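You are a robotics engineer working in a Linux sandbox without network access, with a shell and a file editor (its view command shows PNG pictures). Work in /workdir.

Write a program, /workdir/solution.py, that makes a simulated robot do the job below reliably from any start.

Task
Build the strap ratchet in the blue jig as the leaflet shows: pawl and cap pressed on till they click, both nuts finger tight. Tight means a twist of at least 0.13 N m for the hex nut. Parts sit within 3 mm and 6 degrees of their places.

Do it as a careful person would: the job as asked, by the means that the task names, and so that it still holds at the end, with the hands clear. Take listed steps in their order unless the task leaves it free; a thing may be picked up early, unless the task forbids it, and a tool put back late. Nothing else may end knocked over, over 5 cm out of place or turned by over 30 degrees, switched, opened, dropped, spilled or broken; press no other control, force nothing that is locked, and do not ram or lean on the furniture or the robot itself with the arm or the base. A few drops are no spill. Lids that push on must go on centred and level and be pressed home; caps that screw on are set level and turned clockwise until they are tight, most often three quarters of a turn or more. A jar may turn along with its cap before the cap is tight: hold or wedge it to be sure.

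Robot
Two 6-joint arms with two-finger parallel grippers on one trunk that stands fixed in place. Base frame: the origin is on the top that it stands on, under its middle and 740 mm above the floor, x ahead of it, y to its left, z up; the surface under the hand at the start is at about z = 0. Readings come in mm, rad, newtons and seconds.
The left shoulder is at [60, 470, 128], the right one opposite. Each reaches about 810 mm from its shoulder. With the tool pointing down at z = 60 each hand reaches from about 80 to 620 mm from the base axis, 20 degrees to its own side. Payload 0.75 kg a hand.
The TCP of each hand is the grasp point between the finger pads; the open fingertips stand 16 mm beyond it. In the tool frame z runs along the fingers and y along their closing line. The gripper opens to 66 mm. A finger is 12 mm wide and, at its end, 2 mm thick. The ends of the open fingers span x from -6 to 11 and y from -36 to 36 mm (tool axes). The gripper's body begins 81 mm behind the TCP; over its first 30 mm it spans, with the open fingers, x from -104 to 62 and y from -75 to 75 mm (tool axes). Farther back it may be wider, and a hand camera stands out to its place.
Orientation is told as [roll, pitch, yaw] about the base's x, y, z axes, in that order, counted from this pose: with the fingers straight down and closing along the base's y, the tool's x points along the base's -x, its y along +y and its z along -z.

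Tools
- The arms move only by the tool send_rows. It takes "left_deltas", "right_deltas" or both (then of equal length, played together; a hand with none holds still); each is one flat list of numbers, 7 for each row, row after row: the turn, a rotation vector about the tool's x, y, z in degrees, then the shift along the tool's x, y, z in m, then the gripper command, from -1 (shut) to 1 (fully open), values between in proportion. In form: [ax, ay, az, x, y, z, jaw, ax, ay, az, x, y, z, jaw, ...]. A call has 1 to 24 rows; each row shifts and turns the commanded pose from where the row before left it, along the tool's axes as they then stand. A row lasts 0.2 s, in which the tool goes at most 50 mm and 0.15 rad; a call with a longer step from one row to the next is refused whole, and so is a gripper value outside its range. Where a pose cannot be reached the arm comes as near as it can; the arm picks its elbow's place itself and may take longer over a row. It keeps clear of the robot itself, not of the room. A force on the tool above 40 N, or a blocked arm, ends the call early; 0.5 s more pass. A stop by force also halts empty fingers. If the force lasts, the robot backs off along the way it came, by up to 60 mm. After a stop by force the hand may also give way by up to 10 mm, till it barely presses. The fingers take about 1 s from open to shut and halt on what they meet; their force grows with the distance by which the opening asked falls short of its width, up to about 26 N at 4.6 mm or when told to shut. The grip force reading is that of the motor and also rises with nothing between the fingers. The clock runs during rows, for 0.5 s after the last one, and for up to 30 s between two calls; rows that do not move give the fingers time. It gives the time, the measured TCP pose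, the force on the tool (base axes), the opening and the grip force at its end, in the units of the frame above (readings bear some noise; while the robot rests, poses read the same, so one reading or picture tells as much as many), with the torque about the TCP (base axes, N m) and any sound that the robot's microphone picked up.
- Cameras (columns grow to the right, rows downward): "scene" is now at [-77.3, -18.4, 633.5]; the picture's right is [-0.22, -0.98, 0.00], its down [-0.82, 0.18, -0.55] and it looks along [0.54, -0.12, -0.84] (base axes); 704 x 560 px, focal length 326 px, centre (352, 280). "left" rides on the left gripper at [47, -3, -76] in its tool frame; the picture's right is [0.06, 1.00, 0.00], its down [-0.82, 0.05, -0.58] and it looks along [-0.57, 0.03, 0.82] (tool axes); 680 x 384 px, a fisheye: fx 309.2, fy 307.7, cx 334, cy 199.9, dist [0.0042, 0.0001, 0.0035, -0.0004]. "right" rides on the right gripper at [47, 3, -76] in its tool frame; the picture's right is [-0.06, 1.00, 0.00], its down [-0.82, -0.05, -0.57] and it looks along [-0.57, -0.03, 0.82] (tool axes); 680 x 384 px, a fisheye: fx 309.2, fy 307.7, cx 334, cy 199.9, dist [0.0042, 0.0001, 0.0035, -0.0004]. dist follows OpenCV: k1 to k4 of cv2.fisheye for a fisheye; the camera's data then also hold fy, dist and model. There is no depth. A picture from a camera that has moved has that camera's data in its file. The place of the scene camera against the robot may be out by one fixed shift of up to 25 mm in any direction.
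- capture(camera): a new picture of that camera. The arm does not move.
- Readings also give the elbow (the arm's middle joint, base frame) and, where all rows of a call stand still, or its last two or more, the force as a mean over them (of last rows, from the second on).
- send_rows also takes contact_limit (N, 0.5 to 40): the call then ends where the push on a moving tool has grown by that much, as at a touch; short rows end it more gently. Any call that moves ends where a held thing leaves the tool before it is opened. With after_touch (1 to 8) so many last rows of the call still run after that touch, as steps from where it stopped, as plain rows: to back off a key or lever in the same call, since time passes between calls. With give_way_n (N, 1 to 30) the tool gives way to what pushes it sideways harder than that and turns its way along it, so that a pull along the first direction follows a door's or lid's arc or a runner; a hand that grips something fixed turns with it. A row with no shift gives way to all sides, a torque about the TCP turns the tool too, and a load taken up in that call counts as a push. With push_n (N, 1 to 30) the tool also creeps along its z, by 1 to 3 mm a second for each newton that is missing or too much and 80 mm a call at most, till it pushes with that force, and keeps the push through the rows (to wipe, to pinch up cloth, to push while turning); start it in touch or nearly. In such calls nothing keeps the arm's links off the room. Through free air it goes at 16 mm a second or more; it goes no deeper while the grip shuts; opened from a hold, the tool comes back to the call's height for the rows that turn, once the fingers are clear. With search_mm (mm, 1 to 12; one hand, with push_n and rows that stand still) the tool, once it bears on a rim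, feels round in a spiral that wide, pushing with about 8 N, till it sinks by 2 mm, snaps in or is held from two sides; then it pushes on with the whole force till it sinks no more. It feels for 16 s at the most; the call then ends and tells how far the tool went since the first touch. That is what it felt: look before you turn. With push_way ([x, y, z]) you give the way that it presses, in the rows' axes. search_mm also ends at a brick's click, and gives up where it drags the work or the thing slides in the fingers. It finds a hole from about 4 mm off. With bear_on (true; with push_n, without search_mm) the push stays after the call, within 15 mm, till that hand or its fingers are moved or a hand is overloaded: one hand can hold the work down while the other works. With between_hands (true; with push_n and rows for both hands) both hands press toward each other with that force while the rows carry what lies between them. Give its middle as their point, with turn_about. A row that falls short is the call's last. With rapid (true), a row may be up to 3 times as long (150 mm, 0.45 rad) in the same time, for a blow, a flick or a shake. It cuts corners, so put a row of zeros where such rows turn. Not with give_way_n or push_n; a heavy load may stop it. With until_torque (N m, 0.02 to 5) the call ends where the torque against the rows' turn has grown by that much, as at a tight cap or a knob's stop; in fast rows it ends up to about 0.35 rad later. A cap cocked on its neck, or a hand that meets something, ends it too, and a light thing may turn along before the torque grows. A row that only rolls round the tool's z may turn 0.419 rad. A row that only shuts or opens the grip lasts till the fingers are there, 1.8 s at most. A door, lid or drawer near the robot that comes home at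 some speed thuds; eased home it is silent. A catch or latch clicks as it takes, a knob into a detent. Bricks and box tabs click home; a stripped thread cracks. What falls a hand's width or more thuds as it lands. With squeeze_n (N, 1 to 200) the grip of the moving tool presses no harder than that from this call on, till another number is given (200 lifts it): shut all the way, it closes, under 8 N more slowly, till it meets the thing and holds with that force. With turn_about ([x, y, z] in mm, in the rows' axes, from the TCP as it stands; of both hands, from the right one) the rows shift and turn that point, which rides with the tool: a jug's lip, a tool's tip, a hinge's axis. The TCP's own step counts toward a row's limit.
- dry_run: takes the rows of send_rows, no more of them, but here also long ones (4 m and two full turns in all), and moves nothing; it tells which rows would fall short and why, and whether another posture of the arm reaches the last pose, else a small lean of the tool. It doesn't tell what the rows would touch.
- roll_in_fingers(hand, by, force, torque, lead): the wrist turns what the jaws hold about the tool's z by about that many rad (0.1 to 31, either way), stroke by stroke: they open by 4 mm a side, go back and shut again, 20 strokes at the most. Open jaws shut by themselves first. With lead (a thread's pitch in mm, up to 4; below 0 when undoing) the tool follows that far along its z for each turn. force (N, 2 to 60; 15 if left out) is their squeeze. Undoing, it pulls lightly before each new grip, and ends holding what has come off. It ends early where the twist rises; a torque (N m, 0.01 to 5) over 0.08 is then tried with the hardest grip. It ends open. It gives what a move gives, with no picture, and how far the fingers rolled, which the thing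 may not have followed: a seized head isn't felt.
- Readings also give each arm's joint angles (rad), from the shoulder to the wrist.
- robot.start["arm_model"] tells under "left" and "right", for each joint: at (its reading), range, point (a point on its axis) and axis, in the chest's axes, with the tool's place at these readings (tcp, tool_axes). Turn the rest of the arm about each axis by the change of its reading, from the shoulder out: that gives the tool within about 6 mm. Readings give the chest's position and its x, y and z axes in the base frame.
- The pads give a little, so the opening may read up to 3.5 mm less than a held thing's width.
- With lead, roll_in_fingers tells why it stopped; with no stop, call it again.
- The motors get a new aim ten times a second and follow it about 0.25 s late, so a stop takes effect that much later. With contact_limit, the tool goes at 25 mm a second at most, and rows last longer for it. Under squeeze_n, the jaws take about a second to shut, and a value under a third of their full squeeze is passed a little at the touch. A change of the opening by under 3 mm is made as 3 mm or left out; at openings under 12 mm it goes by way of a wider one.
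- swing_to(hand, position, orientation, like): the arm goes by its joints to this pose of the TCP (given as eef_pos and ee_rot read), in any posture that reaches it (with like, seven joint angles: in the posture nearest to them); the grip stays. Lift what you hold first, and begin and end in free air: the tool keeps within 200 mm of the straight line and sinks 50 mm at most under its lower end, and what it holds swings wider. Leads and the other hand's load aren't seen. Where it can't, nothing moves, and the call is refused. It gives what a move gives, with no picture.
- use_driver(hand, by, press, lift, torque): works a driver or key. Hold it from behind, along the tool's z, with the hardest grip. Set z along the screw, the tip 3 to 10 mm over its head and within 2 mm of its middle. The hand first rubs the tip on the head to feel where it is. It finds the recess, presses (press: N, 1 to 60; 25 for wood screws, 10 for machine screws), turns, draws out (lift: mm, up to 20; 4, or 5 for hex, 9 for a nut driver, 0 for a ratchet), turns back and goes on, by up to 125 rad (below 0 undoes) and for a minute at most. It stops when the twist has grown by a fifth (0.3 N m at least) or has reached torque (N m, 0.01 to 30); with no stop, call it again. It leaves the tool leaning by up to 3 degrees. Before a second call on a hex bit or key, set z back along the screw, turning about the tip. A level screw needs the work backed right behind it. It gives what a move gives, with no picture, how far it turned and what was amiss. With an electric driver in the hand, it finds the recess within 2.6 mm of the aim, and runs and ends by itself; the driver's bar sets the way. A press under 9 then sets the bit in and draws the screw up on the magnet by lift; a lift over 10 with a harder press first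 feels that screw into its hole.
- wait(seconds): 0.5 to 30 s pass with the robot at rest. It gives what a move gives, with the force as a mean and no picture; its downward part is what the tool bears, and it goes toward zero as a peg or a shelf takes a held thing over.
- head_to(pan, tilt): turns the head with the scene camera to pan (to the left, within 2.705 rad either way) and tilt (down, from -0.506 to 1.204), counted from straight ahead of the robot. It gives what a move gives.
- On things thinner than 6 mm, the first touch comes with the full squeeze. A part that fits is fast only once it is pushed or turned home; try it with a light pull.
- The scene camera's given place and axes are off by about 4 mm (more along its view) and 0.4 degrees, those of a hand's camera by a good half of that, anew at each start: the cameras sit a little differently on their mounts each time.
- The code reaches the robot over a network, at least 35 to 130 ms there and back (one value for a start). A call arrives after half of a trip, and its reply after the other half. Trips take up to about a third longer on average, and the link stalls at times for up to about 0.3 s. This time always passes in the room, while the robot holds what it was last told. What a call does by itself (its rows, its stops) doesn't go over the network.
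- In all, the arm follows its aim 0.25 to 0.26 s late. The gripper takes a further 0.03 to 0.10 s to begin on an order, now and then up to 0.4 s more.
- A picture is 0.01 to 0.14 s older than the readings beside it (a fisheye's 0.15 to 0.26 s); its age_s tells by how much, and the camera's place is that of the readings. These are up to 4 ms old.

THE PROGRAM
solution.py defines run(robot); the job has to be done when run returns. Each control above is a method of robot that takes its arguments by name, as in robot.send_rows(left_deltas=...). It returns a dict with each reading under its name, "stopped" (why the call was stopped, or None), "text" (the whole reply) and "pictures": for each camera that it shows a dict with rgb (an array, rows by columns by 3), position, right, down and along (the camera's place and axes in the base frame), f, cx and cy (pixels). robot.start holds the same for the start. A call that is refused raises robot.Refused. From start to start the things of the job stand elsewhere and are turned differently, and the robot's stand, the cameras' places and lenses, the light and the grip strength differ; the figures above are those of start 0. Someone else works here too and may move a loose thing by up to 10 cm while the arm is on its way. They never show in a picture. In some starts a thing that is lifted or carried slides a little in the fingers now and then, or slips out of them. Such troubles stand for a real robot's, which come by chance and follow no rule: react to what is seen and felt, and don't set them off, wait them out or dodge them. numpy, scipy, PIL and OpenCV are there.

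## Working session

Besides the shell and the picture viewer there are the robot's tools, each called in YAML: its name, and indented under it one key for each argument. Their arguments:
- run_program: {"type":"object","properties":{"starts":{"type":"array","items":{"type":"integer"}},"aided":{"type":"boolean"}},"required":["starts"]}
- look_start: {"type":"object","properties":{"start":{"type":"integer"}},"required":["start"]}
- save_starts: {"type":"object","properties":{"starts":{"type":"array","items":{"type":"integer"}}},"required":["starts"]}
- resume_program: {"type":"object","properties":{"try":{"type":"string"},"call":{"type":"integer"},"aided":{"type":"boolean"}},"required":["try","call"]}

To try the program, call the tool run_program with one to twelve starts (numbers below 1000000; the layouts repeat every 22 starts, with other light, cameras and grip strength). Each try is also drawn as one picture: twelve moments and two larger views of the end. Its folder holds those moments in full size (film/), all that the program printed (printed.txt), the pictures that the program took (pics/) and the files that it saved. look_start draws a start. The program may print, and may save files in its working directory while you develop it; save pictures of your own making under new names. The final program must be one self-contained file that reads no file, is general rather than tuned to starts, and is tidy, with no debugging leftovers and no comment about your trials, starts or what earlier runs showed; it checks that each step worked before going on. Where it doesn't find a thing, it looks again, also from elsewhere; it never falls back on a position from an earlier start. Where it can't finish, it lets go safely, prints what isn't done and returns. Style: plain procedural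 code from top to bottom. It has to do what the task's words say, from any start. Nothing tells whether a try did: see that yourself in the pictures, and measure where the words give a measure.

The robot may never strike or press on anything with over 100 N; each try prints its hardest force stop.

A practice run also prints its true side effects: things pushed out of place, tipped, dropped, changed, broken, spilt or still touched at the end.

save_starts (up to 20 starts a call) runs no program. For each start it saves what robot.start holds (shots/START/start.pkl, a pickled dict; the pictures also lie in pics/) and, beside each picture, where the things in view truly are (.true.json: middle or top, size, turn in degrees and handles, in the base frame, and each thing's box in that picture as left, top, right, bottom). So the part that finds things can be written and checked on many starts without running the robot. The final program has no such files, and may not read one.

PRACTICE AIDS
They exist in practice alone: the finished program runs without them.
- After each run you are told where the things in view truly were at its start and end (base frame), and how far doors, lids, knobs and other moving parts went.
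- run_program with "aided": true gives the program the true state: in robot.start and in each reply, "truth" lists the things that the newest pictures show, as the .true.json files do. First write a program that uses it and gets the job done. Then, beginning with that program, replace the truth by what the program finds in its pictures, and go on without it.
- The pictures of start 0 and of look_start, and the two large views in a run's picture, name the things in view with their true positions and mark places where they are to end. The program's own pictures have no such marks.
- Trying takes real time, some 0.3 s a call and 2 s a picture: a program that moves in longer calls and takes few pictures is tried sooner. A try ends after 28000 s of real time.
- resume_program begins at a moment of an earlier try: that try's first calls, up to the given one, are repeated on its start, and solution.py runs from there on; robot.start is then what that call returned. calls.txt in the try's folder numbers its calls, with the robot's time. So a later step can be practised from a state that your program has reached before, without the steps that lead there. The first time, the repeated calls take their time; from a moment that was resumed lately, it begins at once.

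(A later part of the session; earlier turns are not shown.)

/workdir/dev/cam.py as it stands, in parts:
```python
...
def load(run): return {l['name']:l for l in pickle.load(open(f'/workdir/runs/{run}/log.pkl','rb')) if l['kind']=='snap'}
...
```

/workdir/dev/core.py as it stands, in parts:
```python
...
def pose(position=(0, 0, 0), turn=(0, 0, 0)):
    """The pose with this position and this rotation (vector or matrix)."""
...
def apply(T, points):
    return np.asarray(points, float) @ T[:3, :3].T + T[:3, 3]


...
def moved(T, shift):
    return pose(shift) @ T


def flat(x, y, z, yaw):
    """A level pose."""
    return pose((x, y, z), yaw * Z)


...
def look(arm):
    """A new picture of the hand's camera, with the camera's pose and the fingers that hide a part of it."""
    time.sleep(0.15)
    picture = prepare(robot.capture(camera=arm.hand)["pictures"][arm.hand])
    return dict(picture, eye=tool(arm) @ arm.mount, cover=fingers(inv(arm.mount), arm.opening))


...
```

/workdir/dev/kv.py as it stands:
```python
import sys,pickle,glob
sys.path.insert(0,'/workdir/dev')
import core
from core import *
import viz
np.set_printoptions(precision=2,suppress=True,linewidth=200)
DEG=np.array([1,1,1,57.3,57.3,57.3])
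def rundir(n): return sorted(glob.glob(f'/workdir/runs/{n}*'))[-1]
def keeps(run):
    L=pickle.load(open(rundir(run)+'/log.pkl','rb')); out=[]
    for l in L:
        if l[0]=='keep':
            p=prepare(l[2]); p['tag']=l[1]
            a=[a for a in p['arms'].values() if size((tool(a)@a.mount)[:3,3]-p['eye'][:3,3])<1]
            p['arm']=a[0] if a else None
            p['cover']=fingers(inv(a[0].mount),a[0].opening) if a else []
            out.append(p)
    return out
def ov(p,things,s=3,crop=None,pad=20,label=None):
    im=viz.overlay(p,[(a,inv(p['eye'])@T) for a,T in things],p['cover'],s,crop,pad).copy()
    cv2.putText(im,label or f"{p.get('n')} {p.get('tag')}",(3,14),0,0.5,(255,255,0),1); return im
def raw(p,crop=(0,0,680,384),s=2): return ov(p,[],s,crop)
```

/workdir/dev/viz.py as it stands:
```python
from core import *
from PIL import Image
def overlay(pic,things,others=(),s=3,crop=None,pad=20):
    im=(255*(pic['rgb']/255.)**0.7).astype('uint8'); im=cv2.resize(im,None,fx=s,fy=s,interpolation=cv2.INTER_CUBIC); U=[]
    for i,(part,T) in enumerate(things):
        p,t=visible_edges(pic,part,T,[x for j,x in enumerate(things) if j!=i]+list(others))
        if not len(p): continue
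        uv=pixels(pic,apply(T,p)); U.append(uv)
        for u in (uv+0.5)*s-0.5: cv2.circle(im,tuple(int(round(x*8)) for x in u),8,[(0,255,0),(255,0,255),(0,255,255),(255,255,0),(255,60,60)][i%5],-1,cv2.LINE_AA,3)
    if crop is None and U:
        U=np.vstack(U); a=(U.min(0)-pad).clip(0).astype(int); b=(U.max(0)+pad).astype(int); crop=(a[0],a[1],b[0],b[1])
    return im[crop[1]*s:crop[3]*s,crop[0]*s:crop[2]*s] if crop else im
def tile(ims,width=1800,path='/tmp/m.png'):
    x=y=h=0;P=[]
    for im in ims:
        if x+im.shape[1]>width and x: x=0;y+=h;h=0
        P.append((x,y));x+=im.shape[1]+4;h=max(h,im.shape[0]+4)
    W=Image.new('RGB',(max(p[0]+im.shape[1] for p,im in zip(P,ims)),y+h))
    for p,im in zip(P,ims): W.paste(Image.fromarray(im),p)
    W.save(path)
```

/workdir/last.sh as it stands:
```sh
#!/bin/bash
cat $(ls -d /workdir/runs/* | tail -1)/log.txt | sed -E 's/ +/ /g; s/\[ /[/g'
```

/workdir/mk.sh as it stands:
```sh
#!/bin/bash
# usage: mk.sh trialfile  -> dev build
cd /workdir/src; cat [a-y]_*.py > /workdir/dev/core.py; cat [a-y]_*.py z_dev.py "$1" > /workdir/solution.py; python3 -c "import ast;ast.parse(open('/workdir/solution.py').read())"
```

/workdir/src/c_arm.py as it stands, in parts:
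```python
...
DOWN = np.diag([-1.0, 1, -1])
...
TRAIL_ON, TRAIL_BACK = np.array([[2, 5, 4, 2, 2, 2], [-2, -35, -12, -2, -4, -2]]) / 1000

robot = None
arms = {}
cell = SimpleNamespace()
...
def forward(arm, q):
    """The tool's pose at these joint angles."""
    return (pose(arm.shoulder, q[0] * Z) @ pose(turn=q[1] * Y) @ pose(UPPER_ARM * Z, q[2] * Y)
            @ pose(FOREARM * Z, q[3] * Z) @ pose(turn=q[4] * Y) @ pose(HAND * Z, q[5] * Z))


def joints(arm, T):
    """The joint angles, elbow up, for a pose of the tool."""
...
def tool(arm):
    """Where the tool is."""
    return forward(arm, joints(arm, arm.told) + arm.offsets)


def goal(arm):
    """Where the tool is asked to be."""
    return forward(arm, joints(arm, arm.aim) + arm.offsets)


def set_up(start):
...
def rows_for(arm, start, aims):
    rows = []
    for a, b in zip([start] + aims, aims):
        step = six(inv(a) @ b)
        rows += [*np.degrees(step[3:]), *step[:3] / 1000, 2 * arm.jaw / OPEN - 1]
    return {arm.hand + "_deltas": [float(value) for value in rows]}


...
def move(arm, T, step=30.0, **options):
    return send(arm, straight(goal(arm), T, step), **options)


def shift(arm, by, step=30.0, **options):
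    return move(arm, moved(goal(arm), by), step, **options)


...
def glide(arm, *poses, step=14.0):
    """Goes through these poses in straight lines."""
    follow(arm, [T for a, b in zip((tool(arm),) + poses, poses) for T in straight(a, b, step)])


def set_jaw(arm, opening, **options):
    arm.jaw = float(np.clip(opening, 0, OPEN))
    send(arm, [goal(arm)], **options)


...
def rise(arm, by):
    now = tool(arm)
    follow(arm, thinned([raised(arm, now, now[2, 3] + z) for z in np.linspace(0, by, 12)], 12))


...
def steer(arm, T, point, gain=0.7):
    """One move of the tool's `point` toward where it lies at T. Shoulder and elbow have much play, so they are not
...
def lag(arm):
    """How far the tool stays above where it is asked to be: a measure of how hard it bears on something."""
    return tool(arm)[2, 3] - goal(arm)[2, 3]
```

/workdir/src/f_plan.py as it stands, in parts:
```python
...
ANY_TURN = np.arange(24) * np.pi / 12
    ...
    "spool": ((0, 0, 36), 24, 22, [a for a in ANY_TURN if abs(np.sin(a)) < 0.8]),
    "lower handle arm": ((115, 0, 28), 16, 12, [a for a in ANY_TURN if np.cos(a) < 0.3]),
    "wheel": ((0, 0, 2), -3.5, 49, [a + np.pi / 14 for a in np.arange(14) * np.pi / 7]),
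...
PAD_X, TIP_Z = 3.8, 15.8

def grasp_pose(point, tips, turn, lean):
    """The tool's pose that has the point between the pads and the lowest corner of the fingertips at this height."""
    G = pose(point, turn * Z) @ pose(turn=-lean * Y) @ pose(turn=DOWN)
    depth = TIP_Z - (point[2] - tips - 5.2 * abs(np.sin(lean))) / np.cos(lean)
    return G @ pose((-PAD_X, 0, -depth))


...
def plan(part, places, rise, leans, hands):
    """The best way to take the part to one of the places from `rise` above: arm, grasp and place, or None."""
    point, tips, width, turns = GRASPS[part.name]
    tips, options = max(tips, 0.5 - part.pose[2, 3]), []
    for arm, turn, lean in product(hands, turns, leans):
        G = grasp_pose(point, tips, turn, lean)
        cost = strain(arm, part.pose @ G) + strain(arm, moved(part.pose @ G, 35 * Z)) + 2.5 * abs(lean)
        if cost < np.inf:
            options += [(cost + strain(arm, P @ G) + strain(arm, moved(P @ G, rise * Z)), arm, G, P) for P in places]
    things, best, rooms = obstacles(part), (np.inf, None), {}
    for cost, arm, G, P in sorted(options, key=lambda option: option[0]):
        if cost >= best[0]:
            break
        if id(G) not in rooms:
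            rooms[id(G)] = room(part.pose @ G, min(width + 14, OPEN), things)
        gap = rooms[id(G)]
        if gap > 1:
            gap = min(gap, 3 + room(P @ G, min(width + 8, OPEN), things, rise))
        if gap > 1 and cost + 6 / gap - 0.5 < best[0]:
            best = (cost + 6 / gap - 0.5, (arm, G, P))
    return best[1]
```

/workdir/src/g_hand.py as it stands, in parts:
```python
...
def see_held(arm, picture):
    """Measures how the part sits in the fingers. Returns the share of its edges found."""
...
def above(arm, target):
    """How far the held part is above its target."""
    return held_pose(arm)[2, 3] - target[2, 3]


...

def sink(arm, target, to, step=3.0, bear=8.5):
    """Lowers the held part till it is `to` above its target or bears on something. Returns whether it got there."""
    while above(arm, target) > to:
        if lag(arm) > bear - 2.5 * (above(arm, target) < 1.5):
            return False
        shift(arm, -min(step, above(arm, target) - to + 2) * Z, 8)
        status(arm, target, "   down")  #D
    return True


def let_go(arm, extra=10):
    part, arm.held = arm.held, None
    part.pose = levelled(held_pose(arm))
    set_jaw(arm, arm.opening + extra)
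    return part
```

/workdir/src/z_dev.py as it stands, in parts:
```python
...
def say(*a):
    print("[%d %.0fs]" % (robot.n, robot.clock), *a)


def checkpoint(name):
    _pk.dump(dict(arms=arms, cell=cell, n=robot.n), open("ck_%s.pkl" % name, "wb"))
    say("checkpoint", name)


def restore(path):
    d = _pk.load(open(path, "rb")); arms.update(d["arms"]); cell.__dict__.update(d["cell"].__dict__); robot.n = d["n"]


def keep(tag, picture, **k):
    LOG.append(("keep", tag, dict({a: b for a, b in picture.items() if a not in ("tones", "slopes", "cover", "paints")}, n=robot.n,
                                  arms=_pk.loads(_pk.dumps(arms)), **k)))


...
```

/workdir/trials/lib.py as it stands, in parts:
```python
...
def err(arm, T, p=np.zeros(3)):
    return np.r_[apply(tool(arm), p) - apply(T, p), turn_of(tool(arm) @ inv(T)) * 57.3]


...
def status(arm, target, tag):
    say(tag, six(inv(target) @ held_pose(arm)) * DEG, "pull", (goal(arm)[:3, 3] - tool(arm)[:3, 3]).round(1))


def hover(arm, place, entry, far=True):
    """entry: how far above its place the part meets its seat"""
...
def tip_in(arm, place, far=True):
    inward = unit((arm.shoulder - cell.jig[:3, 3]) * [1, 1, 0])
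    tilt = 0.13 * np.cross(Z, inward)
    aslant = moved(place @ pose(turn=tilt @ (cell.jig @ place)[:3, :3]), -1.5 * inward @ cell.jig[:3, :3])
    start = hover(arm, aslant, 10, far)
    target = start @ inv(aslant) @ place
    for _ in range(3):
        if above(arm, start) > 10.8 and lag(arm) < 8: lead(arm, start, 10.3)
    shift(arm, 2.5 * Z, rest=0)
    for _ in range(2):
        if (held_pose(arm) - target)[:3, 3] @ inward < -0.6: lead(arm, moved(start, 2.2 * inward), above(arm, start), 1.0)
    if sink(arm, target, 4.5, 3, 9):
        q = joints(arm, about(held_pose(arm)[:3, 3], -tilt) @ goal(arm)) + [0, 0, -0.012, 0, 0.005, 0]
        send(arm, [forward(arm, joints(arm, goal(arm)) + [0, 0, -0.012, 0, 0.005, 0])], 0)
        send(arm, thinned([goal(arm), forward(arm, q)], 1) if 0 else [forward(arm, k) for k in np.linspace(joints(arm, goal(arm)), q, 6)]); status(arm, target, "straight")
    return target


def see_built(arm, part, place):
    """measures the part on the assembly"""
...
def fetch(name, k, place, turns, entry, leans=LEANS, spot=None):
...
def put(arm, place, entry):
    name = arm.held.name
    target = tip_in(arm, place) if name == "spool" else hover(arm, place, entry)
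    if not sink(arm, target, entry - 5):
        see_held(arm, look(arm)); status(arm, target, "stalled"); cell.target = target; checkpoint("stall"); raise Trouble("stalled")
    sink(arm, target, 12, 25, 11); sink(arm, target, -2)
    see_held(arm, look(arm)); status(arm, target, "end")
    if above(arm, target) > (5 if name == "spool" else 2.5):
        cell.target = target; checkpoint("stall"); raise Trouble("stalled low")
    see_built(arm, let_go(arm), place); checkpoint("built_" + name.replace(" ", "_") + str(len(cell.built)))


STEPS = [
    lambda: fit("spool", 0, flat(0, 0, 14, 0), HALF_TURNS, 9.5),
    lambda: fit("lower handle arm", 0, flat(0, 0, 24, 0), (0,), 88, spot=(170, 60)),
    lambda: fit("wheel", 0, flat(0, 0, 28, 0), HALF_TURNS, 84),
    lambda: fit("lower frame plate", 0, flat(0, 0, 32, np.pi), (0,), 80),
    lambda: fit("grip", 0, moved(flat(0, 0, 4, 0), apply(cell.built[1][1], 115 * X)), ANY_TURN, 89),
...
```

```bash
cd /workdir; python3 - <<'E'
s=open('src/g_hand.py').read()
i=s.index('def sink('); j=s.index('def let_go(')
s=s[:i]+'''def sink(arm, target, to, step=3.0):
    """Lowers the held part till it is `to` above its target or bears on something. Returns whether it got there."""
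    free = max(lag(arm), 2)
    while above(arm, target) > to:
        before = above(arm, target)
        depth = min(step, before - to + 2)
        shift(arm, -depth * Z, 8)
        status(arm, target, "   down")  #D
        if before - above(arm, target) > max(0.6 * depth, depth - 4):
            free = max(lag(arm), 2)
        elif lag(arm) - free > (2 if above(arm, target) < 1.5 else 4.5):
            return False
    return True


'''+s[j:]
s+='''

def press(arm, force):
    """Bears straight down with about this force, shared among the joints by their levers and stiffness."""
    q = joints(arm, tool(arm))
    levers = np.array([forward(arm, q + 1e-4 * e)[2, 3] - forward(arm, q)[2, 3] for e in np.eye(6)]) * 1e4
    return move(arm, forward(arm, q + TRAIL_ON * [0, 1, 1, 0, 0, 0] - force * levers / STIFFNESS), 8)
'''
open('src/g_hand.py','w').write(s)
s=open('src/c_arm.py').read()
s=s.replace("\nrobot = None","STIFFNESS = np.array([43, 265, 227, 10.4, 37, 10.4]) * 1000\n\nrobot = None")
open('src/c_arm.py','w').write(s)
s=open('src/f_plan.py').read()
s=s.replace("[a for a in ANY_TURN if np.cos(a) < 0.3]","[a for a in ANY_TURN if abs(np.sin(a)) > 0.9]")
s=s.replace("    return G @ pose((-PAD_X, 0, -depth))","    return G @ pose((-pad, 0, -depth))").replace("def grasp_pose(point, tips, turn, lean):","def grasp_pose(point, tips, turn, lean, pad=PAD_X):").replace("G = grasp_pose(point, tips, turn, lean)","G = grasp_pose(point, tips, turn, lean, 0 if part.name == \"nut\" else PAD_X)")
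open('src/f_plan.py','w').write(s)
s=open('trials/lib.py').read()
s=s.replace("sink(arm, target, 12, 25, 11)","sink(arm, target, 12, 25)")
s=s.replace("sink(arm, target, 4.5, 3, 9)","sink(arm, target, 4.5)")
open('trials/lib.py','w').write(s)
E
cat > trials/t5.py <<'E'


def clip_on(name, place, turns, entry):
    arm, place = fetch(name, 0, place, turns, entry)
    cell.place = place; checkpoint("held_" + name)
    target = hover(arm, place, entry)
    sink(arm, target, -2)
    see_held(arm, look(arm)); status(arm, target, "end"); cell.target = target; checkpoint("set_" + name)
    part = let_go(arm); rise(arm, 30); keep("after", look(arm))
    top = apply(part.pose, 13 * Z)
    set_jaw(arm, 0)
    T = tool(arm); T = moved(T, top - apply(T, (PAD_X, 0, TIP_Z))); p = np.array([PAD_X, 0, TIP_Z])
    glide(arm, moved(T, 12 * Z))
    for up in (8, 4, 1, -1):
        steer(arm, moved(T, up * Z), p); say("   ", err(arm, T, p), "lag %.1f" % lag(arm), arm.force)
    for f in (5, 10, 15, 20, 25, 30):
        press(arm, f); say("  press", f, err(arm, T, p), "pull", (goal(arm) - tool(arm))[:3, 3], arm.force, [k for k in cell.reply if "sound" in k])
        if "click" in cell.reply["text"]: print(cell.reply["text"][-300:]); break
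    see_built(arm, part, place); checkpoint("built_" + name)


def trial():
    restore("/workdir/runs/026_start17/ck_held_wheel7.pkl")
    arm = [a for a in arms.values() if a.held][0]
    put(arm, cell.place, 18)
    STEPS[8]()
    clip_on("cap", flat(0, 0, 102, 0), ANY_TURN, 10)
    clip_on("pawl", flat(*apply(cell.built[6][1], (55, -4, 4)), 0), (0,), 10)
E
cat trials/lib.py trials/t5.py > /tmp/t.py; ./mk.sh /tmp/t.py
```

```text
(no output)
```

resume_program:
  try: "026_start17"
  call: 285

```text
start 17: the program ran to its end; ended at 573 s after 58 calls; force stops 0; side effects: none; picture: runs/027_start17/film.png
truly, at the start (base frame, mm): slotted spool middle [438.0, -43.0, 49.0], turned -127.0 degrees; lower handle arm middle [404.0, 322.0, 67.0], turned -81.0 degrees; toothed wheel middle [350.0, -240.0, 23.0], turned -90.0 degrees; lower frame plate middle [331.0, 306.0, 59.0], turned -81.0 degrees; spacer sleeve middle [260.0, 35.0, 27.0], turned 105.0 degrees; handle grip middle [177.0, -396.0, 35.0], turned -3.0 degrees; upper frame plate middle [257.0, 295.0, 28.0], turned -81.0 degrees; toothed wheel middle [350.0, -340.0, 23.0], turned -90.0 degrees; upper handle arm middle [182.0, 289.0, 23.0], turned -81.0 degrees; locking pawl middle [563.0, -358.0, 7.0], turned 120.0 degrees; spool cap middle [176.0, -323.0, 7.0], turned -126.0 degrees; hex nut middle [265.0, -264.0, 15.0], turned -56.0 degrees; hex nut middle [451.0, 8.0, 6.0], turned 116.0 degrees; plate rest middle [296.0, 304.0, 11.0], turned -81.0 degrees; ratchet parts board middle [350.0, -300.0, 14.0], turned -90.0 degrees; leaflet middle [630.0, -64.0, 133.0], turned -90.0 degrees
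truly, at the end (base frame, mm): slotted spool middle [350.0, 0.0, 65.0], turned -88.0 degrees; lower handle arm middle [351.0, -55.0, 72.0], turned -90.0 degrees; toothed wheel middle [351.0, 0.0, 32.0], turned -90.0 degrees; lower frame plate middle [351.0, 47.0, 72.0], turned -90.0 degrees; spacer sleeve middle [352.0, 99.0, 65.0], turned 67.0 degrees; handle grip middle [351.0, -114.0, 65.0], turned 54.0 degrees; upper frame plate middle [351.0, 47.0, 99.0], turned -90.0 degrees; toothed wheel middle [351.0, 1.0, 98.0], turned -89.0 degrees; upper handle arm middle [351.0, -55.0, 102.0], turned -90.0 degrees; locking pawl middle [563.0, -358.0, 7.0], turned 120.0 degrees; spool cap middle [176.0, -323.0, 7.0], turned -126.0 degrees; hex nut middle [265.0, -264.0, 15.0], turned -56.0 degrees; hex nut middle [451.0, 8.0, 6.0], turned 116.0 degrees; ratchet parts board middle [350.0, -300.0, 14.0], turned -90.0 degrees; plate rest middle [296.0, 304.0, 11.0], turned -81.0 degrees
  raise Trouble(f"the {arm.hand} arm was stopped on its way")
<run_path>.Trouble: the right arm was stopped on its way

[343 573s] end wall 153 cpu 7
```

```bash
/workdir/last.sh | grep -v "jig found" | cut -c1-150 | grep -v "^ File\|^ [~^]" | tail -n +12
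```

```text
[297 495s] down [-0.35 0.28 5.79 -0.01 -0.32 0.04] pull [-2.6 0.3 -8.1]
[298 496s] down [-0.65 0.2 3.6 0.09 -0.34 0.01] pull [-2.4 -0. -8.9]
[299 498s] down [-0.47 0.39 0.8 0.12 -0.23 0.01] pull [-2.6 0.2 -9.1]
[300 499s] down [-1.08 0.48 -0.31 0.08 -0.17 0.03] pull [-2.7 -0.4 -11. ]
[301 500s] down [-0.81 0.67 -2.3 0.05 -0.04 -0.06] pull [-2.9 -0.1 -12. ]
[302 500s] held found 0.85 [0.43 0.08 -0.36 -1.04 -5.01 -0.2 ] sd [0.15 0.06 0.18 0.3 0.31 0.2 ] w 46.1
[302 500s] end [-0.73 0.49 -2.07 0.29 5.05 0.47] pull [-2.9 -0.1 -12. ]
[306 506s] built wheel found 0.76 0.87 [-0.22 0.12 0.89 0.08 0.07 0.04] sd [0.18 0.06 0.3 0.21 0.21 0.24]
[306 506s] checkpoint built_wheel8
[306 506s] ===== upper handle arm left tilt 30 turn 0 [-0.96 0.78 0.99 -0.36 0.96 0.76]
[311 519s] seen upper handle arm found 0.93 [-4.22 1.73 -0.16 0.02 -0.05 -0.72]
[312 521s] [0.96 -1.09 11.67 -0.86 -0.85 -0.56] lag 5.6
[313 522s] [1.36 -0.2 4.9 0.16 0.08 0.25] lag 5.4
[314 524s] [1.23 -0.26 1.28 0.49 -0.06 0.11] lag 5.8
[315 525s] [0.68 -0.97 -0.51 -0.08 0.1 0.01] lag 5.3
[316 526s] closed 35.4 26.0 [-0.26 -0.45 -1.4 0.02 0.22 -0.11]
[318 528s] held found 0.70 [-0.45 0.12 0.31 0.46 0.26 0.45] sd [0.1 0.04 0.1 0.46 0.1 0.09] w 35.4
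[318 528s] checkpoint held_upper_handle_arm8
[319 534s] arrived [-1.88 2.11 34.39 0.08 0.32 0.09] pull [-3.4 -2.5 -4.2]
[320 534s] held found 0.72 [-0.05 0.04 0.23 0.32 0.07 -0.08] sd [0.1 0.04 0.11 0.5 0.1 0.1 ] w 35.4
[321 536s] lead 31 [0.91 0.59 30.3 -0.18 0.26 -0.18] pull [-3.7 -1.6 -5.2]
[322 538s] lead 27 [-0.05 -0.26 23.02 -0.24 0.48 -0.15] pull [-3.2 -1.8 -2.8]
[323 538s] held found 0.64 [-0.07 0. -0.09 0.07 -0.14 -0.02] sd [0.11 0.05 0.11 0.52 0.15 0.11] w 35.4
[324 540s] lead 24 [0.48 -0.28 21.49 -0.3 0.34 -0.24] pull [-2.8 -1.3 -3.5]
[325 541s] lead 22 [0.63 0.11 18.49 -0.25 0.21 0.05] pull [-3.1 -0.7 -3.3]
[326 542s] down [0.23 0.23 15.8 -0.25 0.21 0.09] pull [-3.3 -1.1 -3.6]
[327 543s] down [0.21 -0.1 13.62 -0.2 0.31 0.22] pull [-3.1 -1.1 -4.3]
[328 545s] down [0.55 0.2 11.22 -0.15 0.2 0.28] pull [-3.4 -0.8 -5.6]
[329 546s] down [0.69 -0.17 8.62 -0.06 0.08 0.2 ] pull [-2.9 -0.7 -6.1]
[330 547s] down [0.99 0.08 5.02 -0.07 0.08 0.06] pull [-3.1 -0.4 -5.5]
[331 548s] down [1.09 0.14 2.12 -0.07 0.08 0.04] pull [-3.1 -0.3 -5.6]
[332 550s] down [1.29 0.02 0.32 -0.07 0.08 0.03] pull [-3. -0.1 -6.8]
[333 551s] down [1.6 0.09 -0.17 -0.17 -0.33 0.06] pull [-3.1 0.1 -9.7]
[334 551s] held found 0.60 [0.13 -0.05 0.1 -0.11 0.24 0.13] sd [0.16 0.06 0.13 0.65 0.13 0.12] w 35.4
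[334 551s] end [1.53 0.1 -0.1 -0.01 -0.09 0. ] pull [-3.1 0.1 -9.7]
[338 557s] built upper handle arm found 0.70 0.80 [0.03 -0. 0.93 -0. -0.09 0.27] sd [0.53 0.11 0.28 0.23 0.19 0.12]
[338 557s] checkpoint built_upper_handle_arm9
[338 557s] ===== cap right tilt 20 turn 180 [1.02 0.67 1.09 0.01 1.03 -0.03]
[342 571s] seen cap found 0.93 [-2.11 1.07 0.99 0. 0.06 7.02]
 !! 343 send_rows None [('right hand out of reach, approached as far as the arm can', "row 6 (row 6: the arm would meet the robot's body; short by 3.0
Traceback (most recent call last):
<run_path>.Trouble: the right arm was stopped on its way

[343 573s] end wall 153 cpu 7
```

```bash
cd /workdir; grep '!!' runs/027_start17/log.txt; cat > trials/t7.py <<'E'


def trial():
    set_up(robot.start); arm = arms["right"]; rng = np.random.default_rng(1); out = []
    for k in range(260):
        r, b = rng.uniform(110, 260), rng.uniform(-0.6, 2.0)
        p = arm.shoulder * [1, 1, 0] + (r * np.cos(b), r * np.sin(b), rng.choice([18, 18, 40, 80, 150]))
        T = pose(p, Rotation.from_euler("xyz", (0, -rng.choice([0, 0, .17, -.17, .35, -.35, -.52]), b + rng.uniform(-2.8, 2.8))).as_matrix() @ DOWN)
        arm.jaw = rng.choice([30, 66])
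        U = moved(T, (200 - p[2]) * Z + 60 * np.array([np.cos(b), np.sin(b), 0]))
        rep = robot.dry_run(**rows_for(arm, arm.aim, [U, T]))
        out.append((T, arm.jaw, {a: b for a, b in rep.items()}))
    _pk.dump((arm, out), open("dry.pkl", "wb"))
E
cat trials/lib.py trials/t7.py > /tmp/t.py; ./mk.sh /tmp/t.py
```

```text
   !! 343 send_rows None [('right hand out of reach, approached as far as the arm can', "row 6 (row 6: the arm would meet the robot's body; short by 3.0 mm and 0.0 rad)")]
```

resume_program:
  try: "023_start17"
  call: 29

```text
start 17: the program ran to its end; ended at 72 s after 0 calls; force stops 0; side effects: none; picture: runs/028_start17/film.png
truly, at the start (base frame, mm): slotted spool middle [438.0, -43.0, 49.0], turned -127.0 degrees; lower handle arm middle [404.0, 322.0, 67.0], turned -81.0 degrees; toothed wheel middle [350.0, -240.0, 23.0], turned -90.0 degrees; lower frame plate middle [331.0, 306.0, 59.0], turned -81.0 degrees; spacer sleeve middle [260.0, 35.0, 27.0], turned 105.0 degrees; handle grip middle [177.0, -396.0, 35.0], turned -3.0 degrees; upper frame plate middle [257.0, 295.0, 28.0], turned -81.0 degrees; toothed wheel middle [350.0, -340.0, 23.0], turned -90.0 degrees; upper handle arm middle [182.0, 289.0, 23.0], turned -81.0 degrees; locking pawl middle [563.0, -358.0, 7.0], turned 120.0 degrees; spool cap middle [176.0, -323.0, 7.0], turned -126.0 degrees; hex nut middle [265.0, -264.0, 15.0], turned -56.0 degrees; hex nut middle [451.0, 8.0, 6.0], turned 116.0 degrees; plate rest middle [296.0, 304.0, 11.0], turned -81.0 degrees; ratchet parts board middle [350.0, -300.0, 14.0], turned -90.0 degrees; leaflet middle [630.0, -64.0, 133.0], turned -90.0 degrees
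truly, at the end (base frame, mm): slotted spool middle [438.0, -43.0, 49.0], turned -127.0 degrees; lower handle arm middle [404.0, 322.0, 67.0], turned -81.0 degrees; toothed wheel middle [350.0, -240.0, 23.0], turned -90.0 degrees; lower frame plate middle [331.0, 306.0, 59.0], turned -81.0 degrees; spacer sleeve middle [260.0, 35.0, 27.0], turned 105.0 degrees; handle grip middle [177.0, -396.0, 35.0], turned -3.0 degrees; upper frame plate middle [257.0, 295.0, 28.0], turned -81.0 degrees; toothed wheel middle [350.0, -340.0, 23.0], turned -90.0 degrees; upper handle arm middle [182.0, 289.0, 23.0], turned -81.0 degrees; locking pawl middle [563.0, -358.0, 7.0], turned 120.0 degrees; spool cap middle [176.0, -323.0, 7.0], turned -126.0 degrees; hex nut middle [265.0, -264.0, 15.0], turned -56.0 degrees; hex nut middle [451.0, 8.0, 6.0], turned 116.0 degrees; plate rest middle [296.0, 304.0, 11.0], turned -81.0 degrees; ratchet parts board middle [350.0, -300.0, 14.0], turned -90.0 degrees
v(told) @ camera_pose(start["pictures"][hand])
                                    ~~~~~~~~~~~~~~~~~^^^^^^
KeyError: 'left'

[0 72s] end wall 0 cpu 1
```

```bash
cd /workdir; cat > dev/r6.py <<'E'
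import sys,pickle,re,collections
sys.path.insert(0,'/workdir/dev')
from kv import *
arm,out=pickle.load(open(rundir('028')+'/dry.pkl','rb'))
c=collections.Counter(re.sub(r'[-\d.]+','#',o[2]['text'])[:260] for o in out)
for k,v in c.most_common(8): print(v,k)
E
python3 dev/r6.py
```

```text
Traceback (most recent call last):
  File "/workdir/dev/r6.py", line 4, in <module>
    arm,out=pickle.load(open(rundir('028')+'/dry.pkl','rb'))
                        ~~~~^^^^^^^^^^^^^^^^^^^^^^^^^^^^^^^
FileNotFoundError: [Errno 2] No such file or directory: '/workdir/runs/028_start17/dry.pkl'
```

```bash
cd /workdir && ls && wc -l src/* trials/* && cat mk.sh last.sh
```

```text
dev
last.sh
mk.sh
pics
runs
shots
solution.py
src
start0
trials
  320 src/a_geom.py
  118 src/b_parts.py
  205 src/c_arm.py
  140 src/d_look.py
   70 src/f_plan.py
  111 src/g_hand.py
   58 src/z_dev.py
  141 trials/lib.py
   27 trials/t1.py
   27 trials/t2.py
   21 trials/t3.py
   29 trials/t4.py
   28 trials/t5.py
   16 trials/t6.py
   13 trials/t7.py
 1324 total
#!/bin/bash
# usage: mk.sh trialfile  -> dev build
cd /workdir/src; cat [a-y]_*.py > /workdir/dev/core.py; cat [a-y]_*.py z_dev.py "$1" > /workdir/solution.py; python3 -c "import ast;ast.parse(open('/workdir/solution.py').read())"
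#!/bin/bash
cat $(ls -d /workdir/runs/* | tail -1)/log.txt | sed -E 's/ +/ /g; s/\[ /[/g'
```

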